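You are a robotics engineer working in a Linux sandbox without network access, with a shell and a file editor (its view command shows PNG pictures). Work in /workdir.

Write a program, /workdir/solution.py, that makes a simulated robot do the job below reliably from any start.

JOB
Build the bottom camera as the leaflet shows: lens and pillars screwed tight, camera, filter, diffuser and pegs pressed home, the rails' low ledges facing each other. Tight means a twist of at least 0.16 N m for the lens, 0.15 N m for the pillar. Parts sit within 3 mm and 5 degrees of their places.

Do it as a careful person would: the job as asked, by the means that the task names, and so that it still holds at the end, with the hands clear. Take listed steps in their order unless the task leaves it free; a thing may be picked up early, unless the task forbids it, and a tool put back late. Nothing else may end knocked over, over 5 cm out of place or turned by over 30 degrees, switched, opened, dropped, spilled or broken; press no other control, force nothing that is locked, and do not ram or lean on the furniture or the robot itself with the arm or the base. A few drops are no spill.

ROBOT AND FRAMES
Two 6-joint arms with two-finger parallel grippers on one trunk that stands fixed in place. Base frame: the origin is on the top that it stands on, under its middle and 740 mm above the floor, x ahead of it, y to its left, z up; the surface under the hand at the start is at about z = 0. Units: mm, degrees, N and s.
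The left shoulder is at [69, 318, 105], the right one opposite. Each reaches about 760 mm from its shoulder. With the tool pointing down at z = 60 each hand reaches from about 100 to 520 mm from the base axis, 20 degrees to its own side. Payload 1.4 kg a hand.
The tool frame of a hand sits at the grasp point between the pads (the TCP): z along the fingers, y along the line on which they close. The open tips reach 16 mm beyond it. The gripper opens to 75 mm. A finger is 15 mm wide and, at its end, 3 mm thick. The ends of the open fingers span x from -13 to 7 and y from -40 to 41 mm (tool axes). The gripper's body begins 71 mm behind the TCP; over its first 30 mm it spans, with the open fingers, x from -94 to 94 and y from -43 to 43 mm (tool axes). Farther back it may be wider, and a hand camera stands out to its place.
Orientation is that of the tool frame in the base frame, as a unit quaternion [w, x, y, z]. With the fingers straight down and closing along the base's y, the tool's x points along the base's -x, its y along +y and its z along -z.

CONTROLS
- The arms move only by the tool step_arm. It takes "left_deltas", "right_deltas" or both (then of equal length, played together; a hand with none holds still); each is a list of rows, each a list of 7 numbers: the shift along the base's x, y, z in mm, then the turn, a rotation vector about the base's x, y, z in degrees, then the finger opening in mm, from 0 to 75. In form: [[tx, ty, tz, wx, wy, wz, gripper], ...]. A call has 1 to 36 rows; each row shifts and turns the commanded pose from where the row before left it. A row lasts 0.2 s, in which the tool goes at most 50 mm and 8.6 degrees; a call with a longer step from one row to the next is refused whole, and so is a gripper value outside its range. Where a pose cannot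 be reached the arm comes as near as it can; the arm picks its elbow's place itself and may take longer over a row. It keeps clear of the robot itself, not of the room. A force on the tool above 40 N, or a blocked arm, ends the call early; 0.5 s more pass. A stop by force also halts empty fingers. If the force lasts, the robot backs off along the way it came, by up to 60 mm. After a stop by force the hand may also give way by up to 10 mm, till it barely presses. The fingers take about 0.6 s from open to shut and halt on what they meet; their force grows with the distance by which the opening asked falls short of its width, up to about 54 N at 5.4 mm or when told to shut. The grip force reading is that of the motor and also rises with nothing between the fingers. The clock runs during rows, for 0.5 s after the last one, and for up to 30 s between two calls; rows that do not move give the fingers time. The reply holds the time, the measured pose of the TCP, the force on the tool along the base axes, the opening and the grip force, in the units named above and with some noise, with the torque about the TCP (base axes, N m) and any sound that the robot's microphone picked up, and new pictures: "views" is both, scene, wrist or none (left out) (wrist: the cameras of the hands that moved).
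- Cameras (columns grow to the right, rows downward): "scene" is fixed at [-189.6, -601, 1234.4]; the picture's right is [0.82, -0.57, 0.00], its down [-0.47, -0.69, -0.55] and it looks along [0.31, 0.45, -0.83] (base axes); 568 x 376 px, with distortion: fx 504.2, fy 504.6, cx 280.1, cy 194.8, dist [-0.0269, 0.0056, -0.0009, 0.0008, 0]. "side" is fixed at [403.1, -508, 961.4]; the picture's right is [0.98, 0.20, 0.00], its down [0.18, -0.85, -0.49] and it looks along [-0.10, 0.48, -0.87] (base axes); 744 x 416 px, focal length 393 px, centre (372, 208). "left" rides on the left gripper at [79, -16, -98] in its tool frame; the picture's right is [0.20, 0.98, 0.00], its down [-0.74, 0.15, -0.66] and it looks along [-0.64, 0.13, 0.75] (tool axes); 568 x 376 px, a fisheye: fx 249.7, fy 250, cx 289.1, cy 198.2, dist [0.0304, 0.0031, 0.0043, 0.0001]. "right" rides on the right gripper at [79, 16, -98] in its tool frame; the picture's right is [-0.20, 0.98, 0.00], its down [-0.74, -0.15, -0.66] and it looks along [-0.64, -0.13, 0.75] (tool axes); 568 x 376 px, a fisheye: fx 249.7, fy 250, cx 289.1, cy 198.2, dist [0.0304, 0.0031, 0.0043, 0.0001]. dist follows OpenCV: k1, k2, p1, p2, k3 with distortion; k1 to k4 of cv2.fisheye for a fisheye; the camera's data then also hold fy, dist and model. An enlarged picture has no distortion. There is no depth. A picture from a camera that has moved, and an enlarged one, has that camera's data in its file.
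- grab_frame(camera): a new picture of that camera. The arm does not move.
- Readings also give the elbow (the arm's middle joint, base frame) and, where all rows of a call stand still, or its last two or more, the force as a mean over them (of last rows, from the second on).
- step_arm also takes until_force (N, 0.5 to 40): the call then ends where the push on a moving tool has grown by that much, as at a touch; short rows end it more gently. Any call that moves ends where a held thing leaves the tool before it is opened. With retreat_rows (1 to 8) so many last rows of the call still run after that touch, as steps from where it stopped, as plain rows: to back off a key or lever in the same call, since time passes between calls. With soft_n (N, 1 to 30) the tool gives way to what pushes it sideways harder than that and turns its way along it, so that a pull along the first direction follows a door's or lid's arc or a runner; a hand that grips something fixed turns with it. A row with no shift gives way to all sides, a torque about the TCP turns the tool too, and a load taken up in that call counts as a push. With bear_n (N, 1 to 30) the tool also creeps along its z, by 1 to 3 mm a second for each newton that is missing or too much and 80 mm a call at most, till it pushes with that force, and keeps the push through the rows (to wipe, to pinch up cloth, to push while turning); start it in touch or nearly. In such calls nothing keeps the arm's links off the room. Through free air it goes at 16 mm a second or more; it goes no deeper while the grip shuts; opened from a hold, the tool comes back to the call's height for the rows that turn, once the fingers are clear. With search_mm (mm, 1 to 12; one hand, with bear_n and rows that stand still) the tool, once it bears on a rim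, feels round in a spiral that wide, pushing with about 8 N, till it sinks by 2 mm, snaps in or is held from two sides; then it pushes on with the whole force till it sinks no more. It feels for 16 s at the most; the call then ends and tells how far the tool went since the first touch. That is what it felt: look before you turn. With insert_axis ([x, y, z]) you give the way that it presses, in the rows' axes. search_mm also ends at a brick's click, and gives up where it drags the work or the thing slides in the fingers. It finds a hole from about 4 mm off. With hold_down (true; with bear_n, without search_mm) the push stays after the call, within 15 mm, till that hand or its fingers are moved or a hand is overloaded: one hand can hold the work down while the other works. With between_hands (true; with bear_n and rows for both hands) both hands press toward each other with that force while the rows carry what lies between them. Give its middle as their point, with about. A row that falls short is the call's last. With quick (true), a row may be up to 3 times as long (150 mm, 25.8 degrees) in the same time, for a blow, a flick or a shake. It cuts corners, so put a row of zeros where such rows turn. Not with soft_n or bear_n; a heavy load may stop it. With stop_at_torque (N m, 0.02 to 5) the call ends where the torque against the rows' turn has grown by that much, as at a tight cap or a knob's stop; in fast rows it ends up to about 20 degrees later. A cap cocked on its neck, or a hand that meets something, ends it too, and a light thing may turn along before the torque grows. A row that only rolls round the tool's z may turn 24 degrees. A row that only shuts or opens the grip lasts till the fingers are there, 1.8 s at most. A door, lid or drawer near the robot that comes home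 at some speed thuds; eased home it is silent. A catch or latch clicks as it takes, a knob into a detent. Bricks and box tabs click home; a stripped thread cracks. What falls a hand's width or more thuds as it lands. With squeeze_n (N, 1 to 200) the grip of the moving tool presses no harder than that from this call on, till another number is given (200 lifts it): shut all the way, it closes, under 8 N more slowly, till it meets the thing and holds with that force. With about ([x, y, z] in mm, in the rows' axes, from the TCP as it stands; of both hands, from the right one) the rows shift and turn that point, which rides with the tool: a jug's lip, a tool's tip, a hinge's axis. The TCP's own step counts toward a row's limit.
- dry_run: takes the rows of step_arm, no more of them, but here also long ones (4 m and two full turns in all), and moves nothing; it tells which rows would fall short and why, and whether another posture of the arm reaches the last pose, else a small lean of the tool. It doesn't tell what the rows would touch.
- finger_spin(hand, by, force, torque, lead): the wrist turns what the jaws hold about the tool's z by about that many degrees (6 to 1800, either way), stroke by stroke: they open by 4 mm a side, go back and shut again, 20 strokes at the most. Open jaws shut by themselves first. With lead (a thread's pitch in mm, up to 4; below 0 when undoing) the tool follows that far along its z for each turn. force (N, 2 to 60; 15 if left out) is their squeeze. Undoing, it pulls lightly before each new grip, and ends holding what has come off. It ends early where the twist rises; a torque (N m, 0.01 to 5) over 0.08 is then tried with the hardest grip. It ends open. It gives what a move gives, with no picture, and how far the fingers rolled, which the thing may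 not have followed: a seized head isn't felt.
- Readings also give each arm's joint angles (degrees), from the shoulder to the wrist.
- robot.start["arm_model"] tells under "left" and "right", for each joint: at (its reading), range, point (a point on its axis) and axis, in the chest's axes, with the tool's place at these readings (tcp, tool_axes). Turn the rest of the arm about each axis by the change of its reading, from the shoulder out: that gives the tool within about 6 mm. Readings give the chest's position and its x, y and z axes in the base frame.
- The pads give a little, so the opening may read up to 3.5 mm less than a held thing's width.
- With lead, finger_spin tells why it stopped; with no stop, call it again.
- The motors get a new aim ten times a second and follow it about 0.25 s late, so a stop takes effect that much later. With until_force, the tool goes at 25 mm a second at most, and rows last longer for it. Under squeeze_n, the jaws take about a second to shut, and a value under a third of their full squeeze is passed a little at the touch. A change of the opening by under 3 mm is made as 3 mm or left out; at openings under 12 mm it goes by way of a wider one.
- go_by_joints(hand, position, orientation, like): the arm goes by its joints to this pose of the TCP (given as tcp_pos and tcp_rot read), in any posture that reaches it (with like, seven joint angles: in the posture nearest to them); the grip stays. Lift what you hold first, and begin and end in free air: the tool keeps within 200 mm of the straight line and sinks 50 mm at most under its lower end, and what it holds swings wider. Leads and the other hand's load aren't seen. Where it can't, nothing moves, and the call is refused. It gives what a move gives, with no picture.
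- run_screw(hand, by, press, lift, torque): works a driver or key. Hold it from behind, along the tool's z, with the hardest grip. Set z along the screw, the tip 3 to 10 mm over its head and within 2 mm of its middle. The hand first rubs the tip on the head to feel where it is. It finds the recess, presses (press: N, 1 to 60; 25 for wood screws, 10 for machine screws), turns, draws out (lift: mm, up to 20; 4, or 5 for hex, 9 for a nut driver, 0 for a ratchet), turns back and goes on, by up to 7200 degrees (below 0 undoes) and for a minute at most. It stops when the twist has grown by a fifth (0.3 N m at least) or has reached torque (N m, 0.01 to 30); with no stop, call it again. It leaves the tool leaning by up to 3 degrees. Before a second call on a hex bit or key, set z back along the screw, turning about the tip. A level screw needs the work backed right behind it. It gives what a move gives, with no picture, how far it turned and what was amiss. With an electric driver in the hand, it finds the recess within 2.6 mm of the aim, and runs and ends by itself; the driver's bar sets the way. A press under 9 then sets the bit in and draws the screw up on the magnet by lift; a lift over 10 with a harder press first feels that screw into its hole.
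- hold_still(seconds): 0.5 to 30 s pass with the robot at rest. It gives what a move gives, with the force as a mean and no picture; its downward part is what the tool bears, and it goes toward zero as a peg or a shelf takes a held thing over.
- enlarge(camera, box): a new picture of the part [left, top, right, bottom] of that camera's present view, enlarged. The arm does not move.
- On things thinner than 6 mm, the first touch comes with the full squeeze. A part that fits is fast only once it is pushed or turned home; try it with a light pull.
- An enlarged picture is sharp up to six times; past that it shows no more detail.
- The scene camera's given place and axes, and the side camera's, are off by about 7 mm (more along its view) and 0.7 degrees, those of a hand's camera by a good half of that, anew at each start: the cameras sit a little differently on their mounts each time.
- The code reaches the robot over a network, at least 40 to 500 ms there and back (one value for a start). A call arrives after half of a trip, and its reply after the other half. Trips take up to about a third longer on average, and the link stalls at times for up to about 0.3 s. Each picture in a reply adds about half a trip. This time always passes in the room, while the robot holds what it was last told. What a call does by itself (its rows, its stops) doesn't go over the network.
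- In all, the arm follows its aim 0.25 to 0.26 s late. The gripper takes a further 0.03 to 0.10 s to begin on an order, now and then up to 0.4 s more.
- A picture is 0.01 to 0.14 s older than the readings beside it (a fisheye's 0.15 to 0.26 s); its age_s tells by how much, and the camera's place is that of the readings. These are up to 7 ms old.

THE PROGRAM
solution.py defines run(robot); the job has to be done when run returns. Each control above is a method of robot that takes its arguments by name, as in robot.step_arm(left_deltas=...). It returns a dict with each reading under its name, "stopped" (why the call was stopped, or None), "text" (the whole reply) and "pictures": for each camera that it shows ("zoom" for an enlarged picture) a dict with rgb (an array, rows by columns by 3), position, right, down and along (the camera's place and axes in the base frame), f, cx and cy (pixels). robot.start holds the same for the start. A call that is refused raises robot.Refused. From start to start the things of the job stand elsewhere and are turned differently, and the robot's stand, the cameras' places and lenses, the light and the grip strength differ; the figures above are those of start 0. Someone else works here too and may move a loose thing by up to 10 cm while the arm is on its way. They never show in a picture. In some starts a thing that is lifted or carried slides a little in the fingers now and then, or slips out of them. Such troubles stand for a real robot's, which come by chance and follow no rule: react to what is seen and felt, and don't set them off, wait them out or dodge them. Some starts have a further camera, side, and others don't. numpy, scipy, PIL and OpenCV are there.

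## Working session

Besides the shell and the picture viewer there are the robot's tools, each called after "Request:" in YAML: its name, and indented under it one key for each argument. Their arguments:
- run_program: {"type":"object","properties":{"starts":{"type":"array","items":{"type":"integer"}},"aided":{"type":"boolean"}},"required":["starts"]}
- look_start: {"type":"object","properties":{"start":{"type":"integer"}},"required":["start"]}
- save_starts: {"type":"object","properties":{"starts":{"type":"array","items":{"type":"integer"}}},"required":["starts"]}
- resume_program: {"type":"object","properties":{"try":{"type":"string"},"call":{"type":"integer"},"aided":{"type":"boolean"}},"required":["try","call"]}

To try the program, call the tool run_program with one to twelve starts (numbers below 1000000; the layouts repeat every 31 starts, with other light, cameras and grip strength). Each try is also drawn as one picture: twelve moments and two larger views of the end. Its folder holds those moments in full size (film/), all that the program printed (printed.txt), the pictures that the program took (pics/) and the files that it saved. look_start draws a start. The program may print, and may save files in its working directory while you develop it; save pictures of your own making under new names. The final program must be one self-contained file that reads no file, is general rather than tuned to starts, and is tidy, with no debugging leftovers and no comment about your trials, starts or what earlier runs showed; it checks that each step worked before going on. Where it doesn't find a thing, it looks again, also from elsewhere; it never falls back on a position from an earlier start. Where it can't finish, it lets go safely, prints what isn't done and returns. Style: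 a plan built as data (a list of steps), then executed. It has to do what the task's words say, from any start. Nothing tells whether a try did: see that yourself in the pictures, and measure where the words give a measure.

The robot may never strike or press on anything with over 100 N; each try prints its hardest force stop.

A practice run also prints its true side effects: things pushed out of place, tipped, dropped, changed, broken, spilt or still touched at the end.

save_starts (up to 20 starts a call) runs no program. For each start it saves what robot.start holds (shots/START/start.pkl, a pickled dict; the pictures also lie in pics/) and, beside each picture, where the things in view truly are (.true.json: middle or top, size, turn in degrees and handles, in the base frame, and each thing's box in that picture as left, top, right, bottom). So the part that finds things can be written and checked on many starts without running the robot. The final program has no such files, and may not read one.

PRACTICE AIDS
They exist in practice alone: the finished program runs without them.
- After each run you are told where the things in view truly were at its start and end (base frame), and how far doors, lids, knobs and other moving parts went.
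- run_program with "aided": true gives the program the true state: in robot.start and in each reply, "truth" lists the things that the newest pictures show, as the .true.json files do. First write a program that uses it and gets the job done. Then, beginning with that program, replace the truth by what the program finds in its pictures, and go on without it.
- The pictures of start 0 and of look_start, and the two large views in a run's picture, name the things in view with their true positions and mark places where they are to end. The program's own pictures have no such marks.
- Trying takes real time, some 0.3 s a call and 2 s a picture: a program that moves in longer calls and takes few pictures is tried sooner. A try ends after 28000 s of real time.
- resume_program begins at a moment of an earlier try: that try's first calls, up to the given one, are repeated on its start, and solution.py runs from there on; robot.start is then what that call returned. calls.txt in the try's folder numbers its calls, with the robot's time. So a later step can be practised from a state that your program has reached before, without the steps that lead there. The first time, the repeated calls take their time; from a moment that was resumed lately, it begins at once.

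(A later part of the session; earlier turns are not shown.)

```bash
cd /workdir/dev; cat src/8_hand* src/90_mount*
```

```text
# ---------------------------------------------------------------- handling

def see(cell, arm, part, support=None):
    """Looks at a part, which has to show, and at its seat on a support, which may be hidden."""
    if arm.held and arm.is_empty():
        raise Trouble(f"the {arm.held.kind.name} has slipped out of the hand")
    if not part.parent and lean(part.pose) > 45:
        part.loosen(resting(0.8, 0.8))
    if not (cell.look(arm, part, support) or cell.look(arm, part, support)):
        raise Trouble(f"the {part.kind.name} is not where it was")
    if arm.held is part:
        slid = norm(twist(pose(-8 * EZ) @ part.value @ arm.grasp.tool @ pose(8 * EZ)))
        if slid > 9:
            arm.grasp = replace(arm.grasp, tool=inv(part.value), cost=slid / 8)
            raise Trouble(f"the {part.kind.name} has slid in the fingers")


def home_in(cell, arm, target, point, watched, tolerance, rise=8, tries=8):
    """Comes down and looks until a point of the tool is at the pose that target() gives."""
    for attempt in range(tries + 1):
        miss = norm(difference(arm.pose @ pose(point), target() @ pose(point)) * (1, 1, 0.5, 0.3, 0.3, 0.2))
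        cell.robot.p('      miss', difference(arm.pose @ pose(point), target() @ pose(point)), 'sag', arm.sag)
        if miss < tolerance * (1 + 0.08 * attempt):
            return
        if attempt < tries:
            arm.come_down(target(), point, rise)
            see(cell, arm, *watched)
    if miss > tolerance + 4:
        raise Trouble("the hand doesn't get to where it is sent")


def approach(cell, arm, part, grasp, turn):
    """Brings the open hand round a part."""
    arm.grasp, tool = grasp, turn @ grasp.tool
    cell.make_room(arm)
    arm.set_grip(grasp.opening + lean(turn))
    cell.travel(arm, arm.linkage.within(arm.solve(clear_of(part.pose @ tool))))
    see(cell, arm, part)
    home_in(cell, arm, lambda: clear_of(part.pose @ tool, 0.7), 8 * EZ, [part], 3, rise=4, tries=3)
    home_in(cell, arm, lambda: raised(part.pose @ tool, 0.5), 8 * EZ, [part], 1.5, rise=6, tries=4)


def shut(arm, part, grasp, squeeze=Arm.FULL_SQUEEZE):
    if not -5 < arm.set_grip(0, squeeze) - grasp.width < 5:
        raise Trouble(f"the {part.kind.name} is not between the fingers")


def pick(cell, arm, part, grasp):
    turn = easiest_turn(cell, arm, part, grasp, part.pose, part.kind.skews if grasp.lay is None else STRAIGHT)
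    approach(cell, arm, part, grasp, turn)
    shut(arm, part, grasp)
    offset = twist(inv(arm.pose) @ part.pose @ turn @ grasp.tool) * (1, 0, 1, 0, 1, 0)
    part.reset(motion(offset) @ inv(grasp.tool), (1, 0.5, 1, 0.7, 1, 1), arm)
    arm.held = part
    arm.glide(raised(arm.pose, LIFT))
    see(cell, arm, part)


def draw_back(arm):
    """Opens the hand and takes it off what it held, as far as it reaches."""
    arm.set_grip(arm.grasp.opening)
    arm.sag[:] = 0
    way = arm.solve(np.array([clear_of(arm.pose, share) for share in np.linspace(0, 1, 6)]))
    arm.follow([arm.angles, *way[arm.linkage.slack(way) > -1]], 12)


def set_down(cell, arm, T):
    """Rests the held part on the table."""
    part = arm.held
    T = T @ easiest_turn(cell, arm, part, arm.grasp, T)

    def target(height):
        return raised(T, height) @ inv(part.value)

    cell.make_room(arm)
    cell.travel(arm, arm.solve(target(LIFT)))
    see(cell, arm, part)
    home_in(cell, arm, lambda: target(6), part.value[:3, 3], [part], 2, tries=3)
    arm.glide(target(-1), 4, push=part.kind.weight + 2)
    T[:2, 3] = part.pose[:2, 3]
    arm.held = None
    part.reset(T, resting(1.5, 2))
    draw_back(arm)


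def put_aside(cell, arm, rests):
    """Rests the held part on the table where that is easiest."""
    part, obstacles = arm.held, cell.obstacles(arm, alone=True)
    places = stopovers(cell, part, rests, obstacles, 500)
    if not places:
        raise Trouble(f"there is no room for the {part.kind.name}")
    set_down(cell, arm, min(places, key=lambda T: hold_costs(arm, part.kind.turns, [arm.grasp], T, obstacles).min()))


def nudge(cell, part):
    """Pushes a part along the table, out of a place where no grasp can take it."""
    ways = [] if part.parent or part.outline()[:, 2].min() > 3 else list(pushes(cell, part))
    if not ways:
        raise Trouble(f"the {part.kind.name} is out of reach")
    _, arm, grasp, shift = min(ways, key=lambda way: way[0])
    cell.robot.p('NUDGE', part.kind.name, part.middle, arm.side, shift, len(ways), arm.solve(part.pose @ grasp.tool))
    approach(cell, arm, part, grasp, pose())
    arm.glide(pose(shift + 7 * unit(shift)) @ part.pose @ grasp.tool, 5)
    part.reset(pose(shift) @ part.pose, resting(6, 6))
    draw_back(arm)


def free_up(cell, part):
    """Moves a part that lies too cramped for its usual grasps, or rolled over, till they can take it."""
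    for _ in range(4):
        if part.parent in cell.arms:
            arm, grasp = part.parent, part.parent.grasp
        else:
            _, arm, grasp = min(best_hold(cell, part, part.kind.grasps, part.kind.skews),
                                best_hold(cell, part, part.kind.spares), key=lambda hold: hold[0])
        if not grasp:
            nudge(cell, part)
        elif grasp.lay is None:
            return
        else:
            cell.robot.p('SPARE', part.kind.name, arm.side, grasp.width, round(grasp.cost, 1))
            if arm.held is not part:
                pick(cell, arm, part, grasp)
            put_aside(cell, arm, [grasp.lay])
            if not part.kind.is_usual(part.pose):
                part.lose()
        locate(cell, part)


def fetch(cell, part, goal, leeway):
    """Gets a part into a hand that can mount it at goal, and returns that arm."""
    free_up(cell, part)
    legs = route(cell, part, goal, leeway)
    cell.robot.p('ROUTE', part.kind.name, [(a.side, (part.kind.grasps + [g]).index(g), twist(T).round()) for a, g, T in legs], round(route.cost, 1))
    for arm, grasp, T in legs:
        if arm.held is not part:
            pick(cell, arm, part, grasp)
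        if T is goal:
            return arm
        set_down(cell, arm, T)
        see(cell, arm, part)


# ---------------------------------------------------------------- mounting

@dataclass(eq=False)
class Step:
    """One part's place in the assembly, and how it is fixed there."""
    kind: Kind
    on: Kind            # what carries it
    place: np.ndarray   # its final pose on that
    free: float         # from this height above its place on, it touches nothing
    seat: float = 0     # at this height it rests before it is fixed
    fix: object = None
    thread: float = 0   # degrees from the start of its thread to the end
    squeezes: tuple = ()    # grips to run it down, and to tighten it: one that slips past tight
    leeway: list = STRAIGHT     # how far from straight it may be put on

    def place_for(self, part, support):
        """Of the places that look the same, the one that a part is turned least from."""
        places = self.place @ part.kind.turns
        return places[(inv(support.pose @ places) @ part.pose)[:, 0, 0].argmax()]

    def misfit(self, part, support):
        """How far a part is from its place: to the side, above it, and by the turn."""
        T = inv(support.pose @ self.place_for(part, support)) @ part.pose
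        return norm(T[:2, 3]), T[2, 3], lean(T) if part.kind.symmetry == ROUND else norm(twist(T)[3:])

    def is_seated(self, part, support, skew=0):
        aside, above, angle = self.misfit(part, support)
        return aside < 4 and -3 < above < self.seat + 2.5 and angle < 4 + skew

    def note_seated(self, part, support):
        part.reset(raised(self.place_for(part, support), self.seat), (0.4, 0.4, 0.5, 0.4, 0.4, 0.5), support)


# Where a part is tried if it doesn't go into its seat: along the tool's x and y, and turned.
ASIDES = [(0, 0, 0), (0, 0, 0), (2, 0, 0), (-2, 0, 0), (0, 2, 0), (0, -2, 0), (0, 0, 1.3), (0, 0, -1.3),
          *((2.5 * a, 2.5 * b, 0) for a, b in CORNERS), (4.5, 0, 0), (-4.5, 0, 0)]
STROKE_STEP = 7.5
STROKE_TURNS = turned(EZ, -np.arange(0, 720, STROKE_STEP))
LOOSE, TIGHT = 0.13, 0.29   # twists read at the wrist, whose own friction adds about 0.08 N m


def see_assembly(cell, arm, part):
    """Looks at a mounted part, or else at what is under it, and tells whether any of them shows."""
    return part and (cell.look(arm, part) or see_assembly(cell, arm, part.parent))


def lower_in(cell, arm, step, support):
    """Lowers the held part into its seat; where it doesn't sink, tries a little to the side."""
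    part = arm.held
    turn = easiest_turn(cell, arm, part, arm.grasp, support.pose @ step.place, step.leeway)

    def target(height, aside=ASIDES[0]):
        T = raised(support.pose @ step.place @ turned(EZ, aside[2]) @ turn, height) @ inv(part.value)
        return pose(aside[0] * np.cross(EZ, T[:3, 1]) + aside[1] * T[:3, 1]) @ T

    def hover():
        cell.make_room(arm)
        cell.travel(arm, arm.solve(target(step.free + 18)))

    hover()
    if not see_assembly(cell, arm, support):
        locate(cell, cell.the(BASE))
        hover()
    see(cell, arm, part, support)
    for aside in ASIDES:
        home_in(cell, arm, lambda: target(step.free + 6, aside), part.value[:3, 3], [part, support], 0.8)
        cell.robot.rel(part, support.pose @ step.place @ turn, 'hover')
        arm.glide(target(step.seat, aside), 3, rest=0)
        arm.glide(target(step.seat, aside), 3, push=part.kind.weight + 3)
        part.loosen((0.7, 0.2, 0.7, 0.5, 1, 0.5))
        see(cell, arm, part, support)
        cell.robot.rel(part, support.pose @ step.place @ turn, 'down')
        # A peg sinks too little to see whether it is in its hole, so it stays in the hand until it snaps.
        if step.is_seated(part, support, lean(turn)) and (part.kind is not PEG or bear_down(cell, arm, step.seat)):
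            step.note_seated(part, support)
            arm.held = None
            return
        arm.glide(target(step.free + 7, aside), 4)
    raise Trouble(f"the {part.kind.name} doesn't go into its seat")


def ease_open(arm):
    """Lets go of a fixed part without ever pulling at it; a light pull undoes a press fit."""
    arm.follow([arm.angles], 8, rest=0, push=3)
    arm.set_grip(arm.grasp.opening)


def bear_down(cell, arm, way, forces=(10, 16, 22, 27, 31, 34)):
    """Pushes ever harder until a snap is heard, and tells whether it was.

    Then it eases off, straight up but for the way that the part has sunk."""
    posture, sunk, loose = arm.angles.copy(), arm.solve(raised(arm.pose, -way)), cell.loose
    if not loose:
        return True
    for force in forces:
        arm.follow([posture], 5, push=force)
        arm.robot.p('   PUSH', force, arm.reading('force'), arm.pose[:3, 3], cell.loose)
        if cell.loose < loose:
            break
    arm.follow([sunk], 5, push=min(force - 5, 12))
    arm.robot.p('   EASED', arm.reading('force'), arm.pose[:3, 3], cell.loose)
    return cell.loose < loose


def press_top(cell, arm, part):
    """Presses on a part with the fingertips; the open hand is round the part before, and over it after."""
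    height, opening = part.kind.top
    around = inv(part.pose) @ arm.pose
    tips = around.copy()
    tips[:3, 3] = height * EZ - tips[:3, :3] @ (1, 0, 14)
    arm.glide(raised(part.pose @ pose((0, 0, tips[2, 3] - around[2, 3])) @ around, 10), 8)
    arm.set_grip(opening)
    see(cell, arm, part)
    home_in(cell, arm, lambda: raised(part.pose @ tips, 7), 14 * EZ, [part], 1.2, rise=6, tries=4)
    arm.glide(part.pose @ tips, 3)
    bear_down(cell, arm, 0, (16, 24, 31, 36, 40))
    arm.glide(raised(part.pose @ tips, 8), 6)


def press(cell, arm, part, step):
    """Presses a part home in the grip, and if it doesn't snap so, on its top where that is free."""
    snapped = bear_down(cell, arm, part.value[2, 3] - step.place[2, 3])
    arm.set_grip(arm.grasp.opening)
    part.value[2, 3] = step.place[2, 3]
    is_covered = any(other.parent and other.middle[2] > part.middle[2] for other in cell.parts)
    if not snapped and part.kind.top and not is_covered:
        press_top(cell, arm, part)


def arcs(cell, arm, part, grasp):
    """The unbroken runs of clockwise turns through which a hand can keep a grasp, with their worth."""
    angles = arm.solve(part.pose @ STROKE_TURNS @ grasp.tool)
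    slack = arm.linkage.slack(angles)
    near, far = arm.gaps(np.nan_to_num(angles), cell.obstacles(arm, [part], alone=True), grasp.opening)
    for worth, good in ((1, (slack > 5) & (near > 3) & (far > 8)), (0.6, (slack > 3) & (near > 2) & (far > 3))):
        for run in np.split(np.arange(len(good)), np.flatnonzero(np.diff(good)) + 1):
            if good[run[0]] and len(run) > 2:
                yield worth * (len(run) - 1) * (1 if grasp.mounts else 0.6) * 0.8 ** grasp.cost, run


def sweep(arm, part, start, end, **options):
    """Takes the hand round a part's axis, from one of the STROKE_TURNS to another."""
    turns = STROKE_TURNS[np.linspace(start, end, abs(end - start) + 1).round().astype(int)]
    arm.follow(arm.solve(part.pose @ turns @ arm.grasp.tool), 45, **options)


def screw(cell, arm, part, step):
    """Turns a part home, stroke by stroke, with a grip that slips once it is tight."""
    ease_open(arm)
    choices = [(worth * (1 + 0.15 * (hand is arm) + 0.1 * (grasp is arm.grasp)), hand, grasp, arc)
               for hand in cell.arms for grasp in part.kind.grasps if lean(grasp.tool) > 115
               for worth, arc in arcs(cell, hand, part, grasp)]
    if not choices:
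        raise Trouble(f"the {part.kind.name} can't be turned")
    _, hand, grasp, arc = max(choices, key=lambda choice: choice[0])
    cell.robot.p('   ARC', hand.side, round(180 - lean(grasp.tool)), len(arc))
    first, middle, (light, firm), to_go = arc[0], arc[len(arc) // 2], step.squeezes, step.thread
    if hand is arm and grasp is arm.grasp:
        at = arc[norm(arm.solve(part.pose @ STROKE_TURNS[arc] @ grasp.tool) - arm.angles, axis=1).argmin()]
    else:
        draw_back(arm)
        arm, at = hand, middle
        approach(cell, arm, part, grasp, STROKE_TURNS[at])
    felt = 0
    while to_go > -700:
        testing = to_go <= 0 or felt > TIGHT
        start = max(first, middle - 4) if testing else first
        sweep(arm, part, at, start, rest=1)
        see(cell, arm, part, part.parent)
        home_in(cell, arm, lambda: part.pose @ STROKE_TURNS[start] @ grasp.tool, 8 * EZ,
                [part, part.parent], 1.5, rise=5, tries=3)
        cell.robot.p('   ', to_go, cell.robot.tr(part), cell.robot.tr(part.parent))
        at = min(arc[-1], start + (8 if testing else max(int(to_go / STROKE_STEP) + 2, 8)))
        shut(arm, part, grasp, firm if testing else light)
        sweep(arm, part, start, at, rest=3, push=8 if testing else 4, gently=True)
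        felt = arm.reading("wrist_torque")[2]
        arm.robot.p('   STROKE', at - start, felt, arm.reading('force'), cell.loose)
        ease_open(arm)
        to_go -= (at - start) * STROKE_STEP
        if (testing or to_go <= 0) and felt > TIGHT:
            part.value[2, 3] = step.place[2, 3]
            return arm
        if testing and felt > LOOSE:
            firm = min(1.2 * firm, 55)
        part.value[2, 3] = step.place[2, 3] + step.seat * max(0, to_go / step.thread)
        part.loosen((0, 0, 0.5, 0, 0, 0))
    raise Trouble(f"the {part.kind.name} doesn't get tight")


def mount(cell, step, part, support):
    """Brings a part to its seat, or takes hold of it there, fixes it, and looks at the result."""
    if part.parent not in cell.arms and step.is_seated(part, support):
        if part.parent is not support:
            step.note_seated(part, support)
        if not step.fix:
            return
        _, arm, grasp = best_hold(cell, part, [grasp for grasp in part.kind.grasps if grasp.mounts])
        if not arm:
            raise Trouble(f"the {part.kind.name} can't be held in its seat")
        approach(cell, arm, part, grasp, easiest_turn(cell, arm, part, grasp, part.pose))
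        shut(arm, part, grasp)
    else:
        arm = fetch(cell, part, support.pose @ step.place, step.leeway)
        lower_in(cell, arm, step, support)
    if step.fix:
        arm = step.fix(cell, arm, part, step) or arm
    draw_back(arm)
    part.loosen((1, 1, 1.5, 1, 1, 1))
    see(cell, arm, part, support)
    cell.robot.rel(part, support.pose @ step.place, 'END')
    aside, above, angle = step.misfit(part, support)
    if np.hypot(aside, above) > 3 or angle > 4:
        raise Trouble(f"the {part.kind.name} doesn't sit in its place")


def recover(cell):
    """Brings the hands into free air after a trouble; a hand keeps what it still holds."""
    for arm in cell.arms:
        if arm.grasp:
            arm.grasp.cost += 0.5
            arm.shunned = np.vstack([arm.shunned, arm.angles])
        if arm.held:
            arm.set_grip(0)
            if arm.is_empty():
                arm.held.lose()
                arm.held = None
        with suppress(Trouble, cell.robot.Refused):
            if arm.held and arm.pose[2, 3] < 200:
                arm.glide(raised(arm.pose, 15))
            elif arm.grasp and arm.pose[2, 3] < 200:
                ease_open(arm)
                draw_back(arm)
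        arm.grasp = arm.held and arm.grasp
        arm.renew_aim()


def persist(cell, step, part, attempts):
    """Mounts a part, trying again after a trouble, and tells whether that worked."""
    for attempt in range(attempts):
        try:
            if attempt and not isinstance(part.parent, Arm):
                locate(cell, part)
            mount(cell, step, part, cell.the(step.on))
            return True
        except (Trouble, cell.robot.Refused) as trouble:
            print(f"{step.kind.name}: {trouble}")
            cell.robot.p('TROUBLE', trouble)
            recover(cell)
    return False


def carry_out(cell, step, mounted):
    """Does a step with a part that is not yet mounted, then presses again whatever has come loose."""
    part = min((part for part in cell.parts if part.kind is step.kind and part not in mounted),
               key=lambda part: best_hold(cell, part, part.kind.grasps, part.kind.skews)[0])
    cell.loose += step.fix is press
    if not persist(cell, step, part, ATTEMPTS):
        raise Trouble(f"giving up on the {step.kind.name}")
    mounted[part] = step
    for suspect in 2 * list(reversed(mounted)):
        if cell.loose and mounted[suspect].fix is press:
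            persist(cell, mounted[suspect], suspect, 2)
    if cell.loose:
        print(f"After the {step.kind.name}, a press fit was not heard to snap home; it may be loose.")
        cell.loose = 0


def let_go(cell):
    """Sets down what a hand still holds, and takes both hands clear of the work."""
    for arm in cell.arms:
        for _ in range(5):
            with suppress(Trouble):
                if arm.held:
                    put_aside(cell, arm, arm.held.kind.stands)
        cell.park(arm)


# ---------------------------------------------------------------- the job

ATTEMPTS = 12
STOCK = {PLATE: 1, FULL_HOLDER: 1, LIGHT: 1, DIFFUSER: 1, RAIL: 2, CAMERA: 1, FILTER: 1, LENS: 1, PILLAR: 4}
PLAN = [
    Step(CAMERA, BASE, pose((0, 0, 14)), 9.5, 1.2, press),
    Step(LENS, CAMERA, pose((0, 0, 41)), 4, 3.3, screw, 1440, (9, 25)),
    Step(FILTER, LENS, pose((0, 0, 40)), 8, 1.2, press),
    *(Step(PILLAR, BASE, pose((72 * a, 54 * b, 14)), 12, 5, screw, 1440, (32, 32)) for a, b in CORNERS),
    Step(PLATE, BASE, pose((0, 0, 94)), 13),
    Step(LIGHT, PLATE, pose((0, 0, 6)), 10),
    Step(DIFFUSER, LIGHT, pose((0, 0, 22)), 6, 1.2, press),
    *(Step(PEG, PLATE, pose((64 * a, 28 * b, -2)), 8, 4.5, press) for a, b in CORNERS),
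    *(Step(RAIL, PLATE, turned(EZ, side) @ pose((0, 28, 56)), 9, leeway=RAIL.skews) for side in (0, 180)),
]


def run(robot):
    cell, mounted = Cell(robot), {}
    try:
        survey(cell, STOCK)
        for step in PLAN:
            carry_out(cell, step, mounted)
    except (Trouble, robot.Refused) as trouble:
        print(f"Stopped: {trouble}. Not mounted:", ", ".join(step.kind.name for step in PLAN[len(mounted):]))
        with suppress(Trouble, robot.Refused):
            recover(cell)
    with suppress(Trouble, robot.Refused):
        let_go(cell)
```

```bash
cd /workdir/dev; cat src/4_arm* src/70_route*
```

```text
# ---------------------------------------------------------------- arms

class Linkage:
    """Closed-form kinematics of one arm as its motors read it.

    Its six angles are: heading, upper arm's elevation, elbow, wrist pitch, wrist side tilt, roll."""

    # Points of the hand, in the tool frame, that the robot keeps off the arms' feet and the upper link.
    HAND = np.array([(x, side * y, z) for side in (-1, 1) for x, y, z in (
        (-85, 48, -59), (-44, 48, -59), (-4, 48, -59), (-5, 36, 10), (-40, 30, -35), (81, 19, -119), (67, 19, -144))])
    FOOT_MARGINS = np.tile((25, 25, 25, 16, 22, 39, 39), 2)

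    def __init__(self, model, chest):
        joints = [i for i, axis in enumerate(model["axis"]) if any(axis)]
        points = np.array(model["point"])[joints] + chest
        axes = unit(np.array(model["axis"])[joints])
        tool = from_axes(np.add(model["tcp"], chest), *model["tool_axes"])
        reach = np.linalg.lstsq(np.c_[axes[4], -axes[5]], points[5] - points[4], rcond=None)[0][0]
        wrist = points[4] + reach * axes[4]
        self.foot, self.wrist = points[0] * (1, 1, 0), apply(inv(tool), wrist)
        self.shoulder = np.array([norm((points[1] - points[0])[:2]), points[1, 2]])
        self.lengths = norm(np.diff([*points[1:4], wrist], axis=0), axis=1)
        jogged = pose(points) @ pose(turn=axes) @ pose(-points) @ tool
        signs = np.sign(np.diag(self.angles(jogged) - self.angles(tool)))
        travel = np.array(model["range"])[joints].T - np.array(model["at"])[joints]
        self.low, self.high = np.sort(self.angles(tool) + signs * travel, axis=0)

    def angles(self, T):
        """Inverse kinematics; NaN beyond the arm's length."""
        upper, fore, last = self.lengths
        R = T[..., :3, :3]
        x, y, z = np.moveaxis(T[..., :3, 3] + R @ self.wrist - self.foot, -1, 0)
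        heading = np.arctan2(y, x)
        cos, sin = np.cos(heading)[..., None], np.sin(heading)[..., None]
        out, across = cos * R[..., 0, :] + sin * R[..., 1, :], cos * R[..., 1, :] - sin * R[..., 0, :]
        pitch = np.arctan2(out[..., 2], -R[..., 2, 2])
        ahead = np.hypot(x, y) - last * np.sin(pitch) - self.shoulder[0]
        above = z + last * np.cos(pitch) - self.shoulder[1]
        span, slope = np.hypot(ahead, above), np.arctan2(above, ahead)
        with np.errstate(invalid="ignore"):
            a = slope + np.arccos((upper ** 2 + span ** 2 - fore ** 2) / (2 * upper * span))
            b = slope - np.arccos((fore ** 2 + span ** 2 - upper ** 2) / (2 * fore * span))
        side, roll = np.arcsin(across[..., 2].clip(-1, 1)), np.arctan2(across[..., 0], across[..., 1])
        return np.degrees(np.stack([heading, a, b - a, pitch - b, side, roll], -1))

    def joints(self, angles):
        """Places of shoulder, elbow, wrist pitch joint, wrist, and of the motor ahead of the wrist."""
        heading, lengths = np.radians(angles[..., :1]), np.r_[self.lengths, 60]
        slopes = np.radians(np.cumsum(angles[..., 1:4], -1)[..., [0, 1, 2, 2]] - (0, 0, 90, 0))
        ahead, above = (start + np.cumsum(np.insert(lengths * f(slopes), 0, 0, -1), -1)
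                        for start, f in zip(self.shoulder, (np.cos, np.sin)))
        return self.foot + np.stack([ahead * np.cos(heading), ahead * np.sin(heading), above], -1)

    def tool(self, angles):
        """Forward kinematics."""
        T = turned(EZ, angles[..., 0]) @ turned(EY, -angles[..., 1:4].sum(-1)) \
            @ turned(EX, angles[..., 4]) @ turned(EY, 180) @ turned(EZ, angles[..., 5])
        T[..., :3, 3] = self.joints(angles)[..., 3, :] - T[..., :3, :3] @ self.wrist
        return T

    def within(self, angles):
        return angles.clip(self.low + 1.5, self.high - 1.5)

    def own_gap(self, angles):
        """How far the hand stays from the arm itself and from the other's foot, and the wrist from over the foot."""
        hand, joints = apply(self.tool(angles), self.HAND), self.joints(angles)
        from_shoulder, upper = hand - joints[:, :1], unit(joints[:, 1:2] - joints[:, :1])
        along = (from_shoulder * upper).sum(-1, keepdims=True).clip(0, self.lengths[0])
        to_upper = norm(from_shoulder - along * upper, axis=-1) - 68
        to_feet = [norm((np.abs(hand - foot) - (31, 100, 51)).clip(0), axis=-1) - self.FOOT_MARGINS
                   for foot in (self.foot, self.foot * (1, -1, 1))]
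        ahead = ((joints[:, 3] - self.foot) * turned(EZ, angles[:, 0])[:, :3, 0]).sum(1)
        return np.minimum(np.min([to_upper, *to_feet], (0, 2)), (ahead - 80) / 3)

    def slack(self, angles):
        """Degrees left to the nearest joint limit or a stretched elbow, or the own gap if that is less."""
        room = np.minimum(np.minimum(angles - self.low, self.high - angles).min(-1), -angles[..., 2] - 20)
        room = np.array(np.nan_to_num(room, nan=-99))
        possible = room > -10
        if possible.any():
            room[possible] = np.minimum(room[possible], self.own_gap(angles[possible]))
        return room


class Arm:
    """One arm with its hand and camera. Poses are true ones; angles are those of the motors."""

    DEAD_BAND = np.array([0.4, 0.8, 0.8, 0.7, 0.6, 0.6])     # what friction holds a joint back by
    STIFFNESS = np.array([80, 80, 80, 10, 10, 10])           # N m a radian
    LOCAL_ERROR = np.array([0.8, 0.8, 0.8, 0.25, 0.25, 0.25])
    FULL_SQUEEZE = 200

    def __init__(self, cell, side):
        robot, state = cell.robot, cell.state
        self.cell, self.robot, self.side = cell, robot, side
        self.linkage = Linkage(robot.start["arm_model"][side], robot.start["chest position"])
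        self.reply, self.held, self.grasp, self.grip = robot.start, None, None, 75.0
        self.shunned = np.zeros((0, 6))     # postures in which something went wrong
        self.aim = self.read_pose()
        self.angles = self.linkage.angles(self.aim)
        self.lead, self.sag = np.zeros((2, 6))
        self.lens = View(robot.start["pictures"][side])
        self.read_camera = inv(self.aim) @ self.lens.read_pose
        self.mount = Unknown(state, pose(self.linkage.foot), (12, 9, 6, 1, 1, 1.5))
        self.offsets = Unknown(state, np.zeros(6), (0.1, 1.5, 1.5, 4, 3, 3))
        self.local = Unknown(state, np.eye(4), self.LOCAL_ERROR)
        self.camera_place = Unknown(state, self.read_camera, (8, 5, 8, 0.5, 0.5, 0.5), self)

    # The model

    def reading(self, name):
        return np.array(self.reply[f"{self.side}_{name}"])

    def read_pose(self):
        w, x, y, z = self.reading("tcp_rot")
        return pose(self.reading("tcp_pos"), Rotation.from_quat([x, y, z, w]).as_rotvec(degrees=True))

    def placing(self):
        return self.mount.value @ pose(-self.linkage.foot)

    def tool(self, angles):
        return self.placing() @ self.linkage.tool(angles + self.offsets.value) @ self.local.value

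    def solve(self, T):
        return self.linkage.angles(inv(self.placing()) @ T @ inv(self.local.value)) - self.offsets.value

    @property
    def pose(self):
        return self.tool(self.angles)

    def jacobian(self):
        J, T = self.mount.jacobian(), self.pose
        jogs = inv(T) @ self.tool(self.angles + 0.01 * np.eye(6))
        J[:, self.offsets.index] = adjoint(T) @ np.array([twist(jog) for jog in jogs]).T / 0.01
        J[:, self.local.index] = adjoint(T)
        return J

    def moved_to(self, read_pose):
        """Takes a new reading; what the model misses locally fades with the way gone."""
        angles = self.linkage.angles(read_pose)
        way = norm(angles - self.angles)
        keep = np.exp(-way / 40 - 0.06 * min(way, 1))
        self.local.value = motion(keep * twist(self.local.value))
        self.local.loosen(self.LOCAL_ERROR * np.sqrt(1 - keep ** 2), keep)
        self.angles = angles

    def limbs(self, angles):
        """Centres and radii of balls along the links."""
        joints = self.linkage.joints(angles + self.offsets.value)
        along = np.r_[0.6:2:0.2, 2, 2.5, 3.5, 4]
        blend = np.array([np.interp(along, range(5), row) for row in np.eye(5)]).T
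        return apply(self.placing(), blend @ joints), np.where(along < 3, 42.0, 35.0)

    def gaps(self, angles, obstacles, opening, load=None):
        """Least gaps of the fingers (with the balls of a load), and of the rest of the arm."""
        T, fingers = self.tool(angles), Fingers(opening).balls()
        camera = apply(self.camera_place.value, np.array([(-8, 0, -11), (8, 0, -11)]))
        body = np.vstack([Fingers.BODY, np.c_[camera, (18, 18)]])
        near = obstacles.gaps(apply(T, fingers[:, :3]), fingers[:, 3], floor=-1)
        if load is not None:
            near = np.minimum(near, obstacles.gaps(apply(T, load[:, :3]), load[:, 3]))
        places = apply(T, body[:, :3])
        far = obstacles.gaps(places, body[:, 3], floor=np.where(obstacles.bench.is_bare(places), 0, 14))
        return near, np.minimum(far, obstacles.gaps(*self.limbs(angles)))

    # Motion

    def call(self, control, **arguments):
        self.reply = getattr(self.robot, control)(**arguments)
        for sound in re.findall("snap|pop", " ".join(re.findall("(?m)^heard.*", self.reply["text"]))):
            self.cell.loose = max(0, self.cell.loose + (1 if sound == "pop" else -1))
        self.moved_to(self.read_pose())
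        return self.reply

    def send(self, aims, **options):
        """Plays one row for each aim; if the call is cut short, tells why."""
        for first in range(0, len(aims), 36):
            rows = []
            for aim in aims[first:first + 36]:
                rows.append([*map(float, difference(aim, self.aim)), float(self.grip)])
                self.aim = aim
            reply = self.call("step_arm", **{f"{self.side}_deltas": rows}, **options)
            fault = re.search(r"leant on something|short by (?!0\.0 mm)[^)]*", reply["text"])
            if reply["stopped"] or fault:
                self.aim = self.read_pose()
                return reply["stopped"] or fault[0]
            if "out of reach" in reply["text"]:     # only the turn fell short; the robot keeps the place
                self.aim = from_axes(self.aim[:3, 3], *self.read_pose()[:3, :3].T)
        return None

    def give(self, angles, force):
        """How far the joints give under a downward force on what the hand holds."""
        point = apply(self.held.value, self.held.shape.bounds()[0]) if self.held else 14 * EZ
        heights = apply(self.tool(angles + 0.01 * np.eye(7, 6)), point[None])[:, 0, 2]
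        return -force * (heights[:6] - heights[6]) / 0.01 * np.degrees(1) ** 2 / 1000 / self.STIFFNESS

    def follow(self, way, speed=30, rest=2, push=0, gently=False):
        """Takes the joints through postures, by at most speed mm a row, pushing down with a force.

        The aim leads each joint by what friction, the load and the push take of it; gently, the
        lead of a joint that turns round changes by and by."""
        aims, start = [], self.linkage.angles(self.aim)
        push -= self.held.kind.weight if self.held else 0
        for before, posture in zip([self.angles, *way], way):
            step = posture - before
            self.lead = np.where(np.abs(step) > 0.12, np.sign(step) * self.DEAD_BAND, self.lead)
            if gently:
                self.lead = np.clip(step / 0.25, -1, 1) * self.DEAD_BAND
            end = self.linkage.within(posture + self.lead + self.sag + self.give(posture, push))
            fine = self.linkage.tool(np.linspace(start, end, 9))
            steps = np.array([difference(b, a) for a, b in zip(fine, fine[1:])])
            rows = 8 * max(norm(steps[:, :3], axis=1).max() / speed, norm(steps[:, 3:], axis=1).max() / 8)
            rows = int(max(rows, np.abs(end - start).max() / 10)) + 1
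            aims += list(self.linkage.tool(np.linspace(start, end, rows + 1)[1:]))
            start = end
        if reason := self.send(aims + aims[-1:] * rest):
            raise Trouble("the arm was stopped: " + reason)

    def glide(self, T, speed=12, **options):
        """Moves the tool along a straight line."""
        d = difference(T, self.pose)
        count = int(max(norm(d[:3]) / 12, norm(d[3:]) / 6)) + 1
        way = self.solve(nudged(self.pose, np.outer(np.arange(1, count + 1) / count, d)))
        if self.linkage.slack(way).min() < -2:
            raise Trouble("a straight move is out of reach")
        self.follow(way, speed, **options)

    def come_down(self, target, point, rise):
        """Comes down on a pose, and learns by how much the joints miss it.

        Friction makes small moves jump, so all joints first back off, rocking round a point."""
        goal, pivot = self.solve(target), pose(point)
        rocks = np.c_[np.tile(rise * EZ, (8, 1)), list(itertools.product((-3, 3), repeat=3))]
        backs = self.solve(nudged(target @ pivot, rocks) @ inv(pivot))
        rising = np.nan_to_num(self.solve(raised(target, rise)) - goal)
        play = np.nan_to_num(np.abs(backs - goal) / self.DEAD_BAND).min(1)
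        against = ((backs - goal) * rising * (np.abs(rising) > 0.1) < 0).sum(1)
        out = backs[np.argmax(play - against + self.linkage.slack(backs).clip(None, 2))]
        if min(self.linkage.slack(goal), self.linkage.slack(out)) < -1:
            raise Trouble("the place is out of reach")
        self.follow([out, out, (out + goal) / 2, goal], 6)
        self.sag += (goal - self.angles) * (0.5 if self.sag.any() else 0.8)
        if np.abs(self.sag).max() > 2:
            self.renew_aim()

    def renew_aim(self):
        """Sets the robot's aim to where the hand is; for free air, when the aim is in doubt."""
        aim = self.linkage.tool(self.linkage.within(self.angles))
        self.lead, self.sag = np.zeros((2, 6))
        x, y, z, w = map(float, Rotation.from_matrix(aim[:3, :3]).as_quat())
        with suppress(self.robot.Refused):
            self.call("go_by_joints", hand=self.side, position=aim[:3, 3].tolist(), orientation=[w, x, y, z])
            self.aim = aim

    def set_grip(self, opening, squeeze=FULL_SQUEEZE):
        self.grip = min(opening, 75)
        self.send([self.aim] * 3, squeeze_n=squeeze)
        return float(self.reading("grip_width"))

    def is_empty(self):
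        return self.reading("grip_width") < max(self.grasp.width - 6, 2)

    def picture(self, points=None):
        """The camera's whole view, or an enlarged part of it round the given points."""
        if points is None:
            view = View(self.robot.grab_frame(camera=self.side)["pictures"][self.side])
        else:
            uv = self.lens.pixels(apply(inv(self.camera_place.pose), points))
            half = np.clip(np.ptp(uv, axis=0).max() / 2 + 12, 60, 180)
            middle = np.clip((uv.min(0) + uv.max(0)) / 2, half, self.lens.size - half)
            box = [*map(float, middle - half), *map(float, middle + half)]
            view = View(self.robot.enlarge(camera=self.side, box=box)["pictures"]["zoom"])
        self.moved_to(view.read_pose @ inv(self.read_camera))
        return view


# ---------------------------------------------------------------- routes

LIFT = 25       # how high a part is raised before it is carried off


def clear_of(T, share=1):
    """Where an open hand waits before it takes a grasp T, or a share of the way there."""
    return raised(T @ pose(-28 * share * EZ), 17 * share)


def hold_costs(arm, turns, grasps, T, obstacles, skew=pose()):
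    """How awkward it is to hold a part at T, for each grasp and turn; infinite if impossible."""
    tools = T @ turns @ skew @ np.array([grasp.tool for grasp in grasps])[:, None]
    angles = arm.solve(np.array([tools, clear_of(tools, 0.35), clear_of(tools), raised(tools, LIFT)]))
    slack = arm.linkage.slack(angles[[0, 3]]).min(0)
    costs = np.where(slack > 3, (15 - slack).clip(0) / 6 + (angles[0, ..., 4] / 45) ** 2, np.inf)
    costs += np.array([[grasp.cost] for grasp in grasps]) + 8 * np.abs(tools[..., 2, 1])
    costs += lean(skew) / 4 + (lean(skew) / 15) ** 3
    costs += 2 * np.exp(-(norm(np.nan_to_num(angles[0, :, :, None]) - arm.shunned, axis=-1) / 25) ** 2).sum(-1)
    fit = np.isfinite(costs)
    if fit.any():
        gaps = arm.gaps(angles[:3, fit].reshape(-1, 6), obstacles, grasps[0].opening + lean(skew))
        near, far = np.reshape(gaps, (2, 3, -1)).min(1)
        room = np.minimum(near - 1, (far - 6) / 2)
        costs[fit] += np.where((near > -1) & (far > 3), (5 - room).clip(0) / 3 - 6 * room.clip(None, 0), np.inf)
    return costs


def best_hold(cell, part, grasps, leeway=STRAIGHT, shift=(0, 0, 0)):
    """The least cost at which a part can be held where it is, with the arm and the grasp for it."""
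    holds, T = [(np.inf, None, None)], pose(shift) @ part.pose
    for arm, width, skew in itertools.product(cell.arms, {grasp.width for grasp in grasps}, leeway):
        alike = [grasp for grasp in grasps if grasp.width == width]
        costs = hold_costs(arm, part.kind.turns, alike, T, cell.obstacles(arm, [part], alone=True), skew).min(1)
        holds.append((costs.min(), arm, alike[costs.argmin()]))
    return min(holds, key=lambda hold: hold[0])


def pushers(count):
    """Random poses of shut fingertips that are just over the table, and lead at the origin along x."""
    tools = pose(turn=RANDOM.uniform(-45, 45, (count, 3)) * (1, 1, 0)) \
        @ turned(EZ, RANDOM.uniform(0, 360, count)) @ turned(EY, 180)
    for T, corners in zip(tools, apply(tools, np.array([(1 + 6 * a, 3 * b, 14) for a, b in CORNERS]))):
        x, y, _ = np.average(corners, 0, np.exp(corners[:, 0] / 1.5))
        yield Grasp(pose((-x, -y, 2.5 - corners[:, 2].min())) @ T, 0, (180 - lean(T)) / 20 + 3 * abs(T[0, 0]), False, 0)


def pushes(cell, part):
    """Ways in which shut fingertips can push a part to where it can be held: cost, arm, grasp and shift."""
    tips, balls, others = list(pushers(2000)), part.shape.balls(), Obstacles(cell.things([part]), cell.bench)
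    for turn, length in itertools.product(turned(EZ, range(0, 360, 15)), (50, 75)):
        shift = length * turn[:3, 0]
        passed = apply(pose(np.outer((0.3, 0.6, 1), shift)) @ part.pose, balls[:, :3])
        cost = best_hold(cell, part, part.kind.grasps, shift=shift)[0]
        if others.gaps(passed, balls[:, 3], floor=-99).min() < 2 or cost > SPARE_COST:
            continue
        behind = part.middle * (1, 1, 0) - np.outer(range(100), turn[:3, 0])
        gaps = Obstacles([(part.pose, part.shape)], cell.bench).gaps(behind[:, None] + 5 * EZ, np.zeros(1), floor=-99)
        start = pose(behind[(gaps > 7).argmax()]) @ turn
        for arm in cell.arms:
            costs = hold_costs(arm, STRAIGHT, tips, start, cell.obstacles(arm, alone=True)) + hold_costs(
                arm, STRAIGHT, tips, pose(shift) @ start, cell.obstacles(arm, [part], alone=True))
            if np.isfinite(costs.min()):
                tip = tips[costs.argmin()]
                yield cost + costs.min() + length / 25, arm, replace(tip, tool=inv(part.pose) @ start @ tip.tool), shift


def easiest_turn(cell, arm, part, grasp, T, leeway=STRAIGHT):
    """Of the turns that leave a part at T looking the same, or nearly, the best one for a grasp."""
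    obstacles = cell.obstacles(arm, [part], alone=True)
    costs = np.concatenate([hold_costs(arm, part.kind.turns, [grasp], T, obstacles, skew)[0] for skew in leeway])
    if not np.isfinite(costs.min()):
        raise Trouble(f"the {part.kind.name} can't be held there")
    turns = np.vstack([part.kind.turns @ skew for skew in leeway])
    tools = T @ turns @ grasp.tool
    rolling = np.nan_to_num(np.abs(arm.solve(tools)[:, 5] - arm.angles[5]))
    sights = np.linspace(T[:3, 3] + 12 * EZ, (tools @ arm.camera_place.value)[:, :3, 3], 14, axis=1)[:, 1:-1]
    return turns[np.argmin(costs + rolling / 200 + 1.5 * (obstacles.gaps(sights, np.zeros(12)) < 2))]


def stopovers(cell, part, rests, obstacles, count):
    """Random poses in which a part can rest on the free table."""
    balls = part.shape.balls()
    places = pose(RANDOM.uniform((60, -520, 0), (500, 520, 0), (2000, 3))) \
        @ turned(EZ, RANDOM.uniform(0, 360, 2000)) @ np.array(rests)[RANDOM.integers(len(rests), size=2000)]
    free = obstacles.gaps(apply(places, balls[:, :3]), balls[:, 3], floor=-99) > 22
    around = balls[RANDOM.integers(len(balls), size=100), :3] + RANDOM.uniform(-35, 35, (100, 3))
    free &= cell.bench.is_bare(apply(places, around)).mean(1) > 0.97
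    return list(places[free][:count])


def route(cell, part, goal, leeway=STRAIGHT):
    """The cheapest legs (arm, grasp, pose) that bring a part to its goal."""
    obstacles = {arm: cell.obstacles(arm, [part], alone=True) for arm in cell.arms}
    grasps = [*part.kind.grasps, *(arm.grasp for arm in cell.arms if arm.held is part)]
    holds = list(itertools.product(cell.arms, grasps))

    def costs_at(T, skews=STRAIGHT):
        costs = [[hold_costs(arm, part.kind.turns, grasps, T, obstacles[arm], skew) for skew in skews] for arm in cell.arms]
        return np.min(costs, (1, 3)).ravel()

    places, table = [], np.zeros((0, len(holds)))
    if isinstance(part.parent, Arm):
        first = np.array([0 if arm.held is part and arm.grasp is grasp else np.inf for arm, grasp in holds])
    else:
        first = costs_at(part.pose, part.kind.skews)
    last = 2 * costs_at(goal, leeway) + [0 if grasp.mounts else np.inf for _, grasp in holds]
    for count, good_enough in ((0, 7), (40, 14), (80, 20), (160, np.inf)):
        more = stopovers(cell, part, part.kind.stands, obstacles[cell.arms[0]], count)
        places, table = places + more, np.vstack([table, *map(costs_at, more)])
        reached, legs = first.copy(), [[] for _ in holds]
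        for _ in range(2 if places else 0):
            arrivals = reached + table
            departures = arrivals.min(1)[:, None] + table + 5
            before = list(legs)
            for hold in np.flatnonzero(departures.min(0) < reached):
                place = departures[:, hold].argmin()
                came_by = arrivals[place].argmin()
                reached[hold], legs[hold] = departures[place, hold], before[came_by] + [(*holds[came_by], places[place])]
        best = (reached + last).argmin()
        if (reached + last)[best] < good_enough:
            route.cost = (reached + last)[best]
            return legs[best] + [(*holds[best], goal)]
    raise Trouble(f"no way to bring the {part.kind.name} to its place")
```

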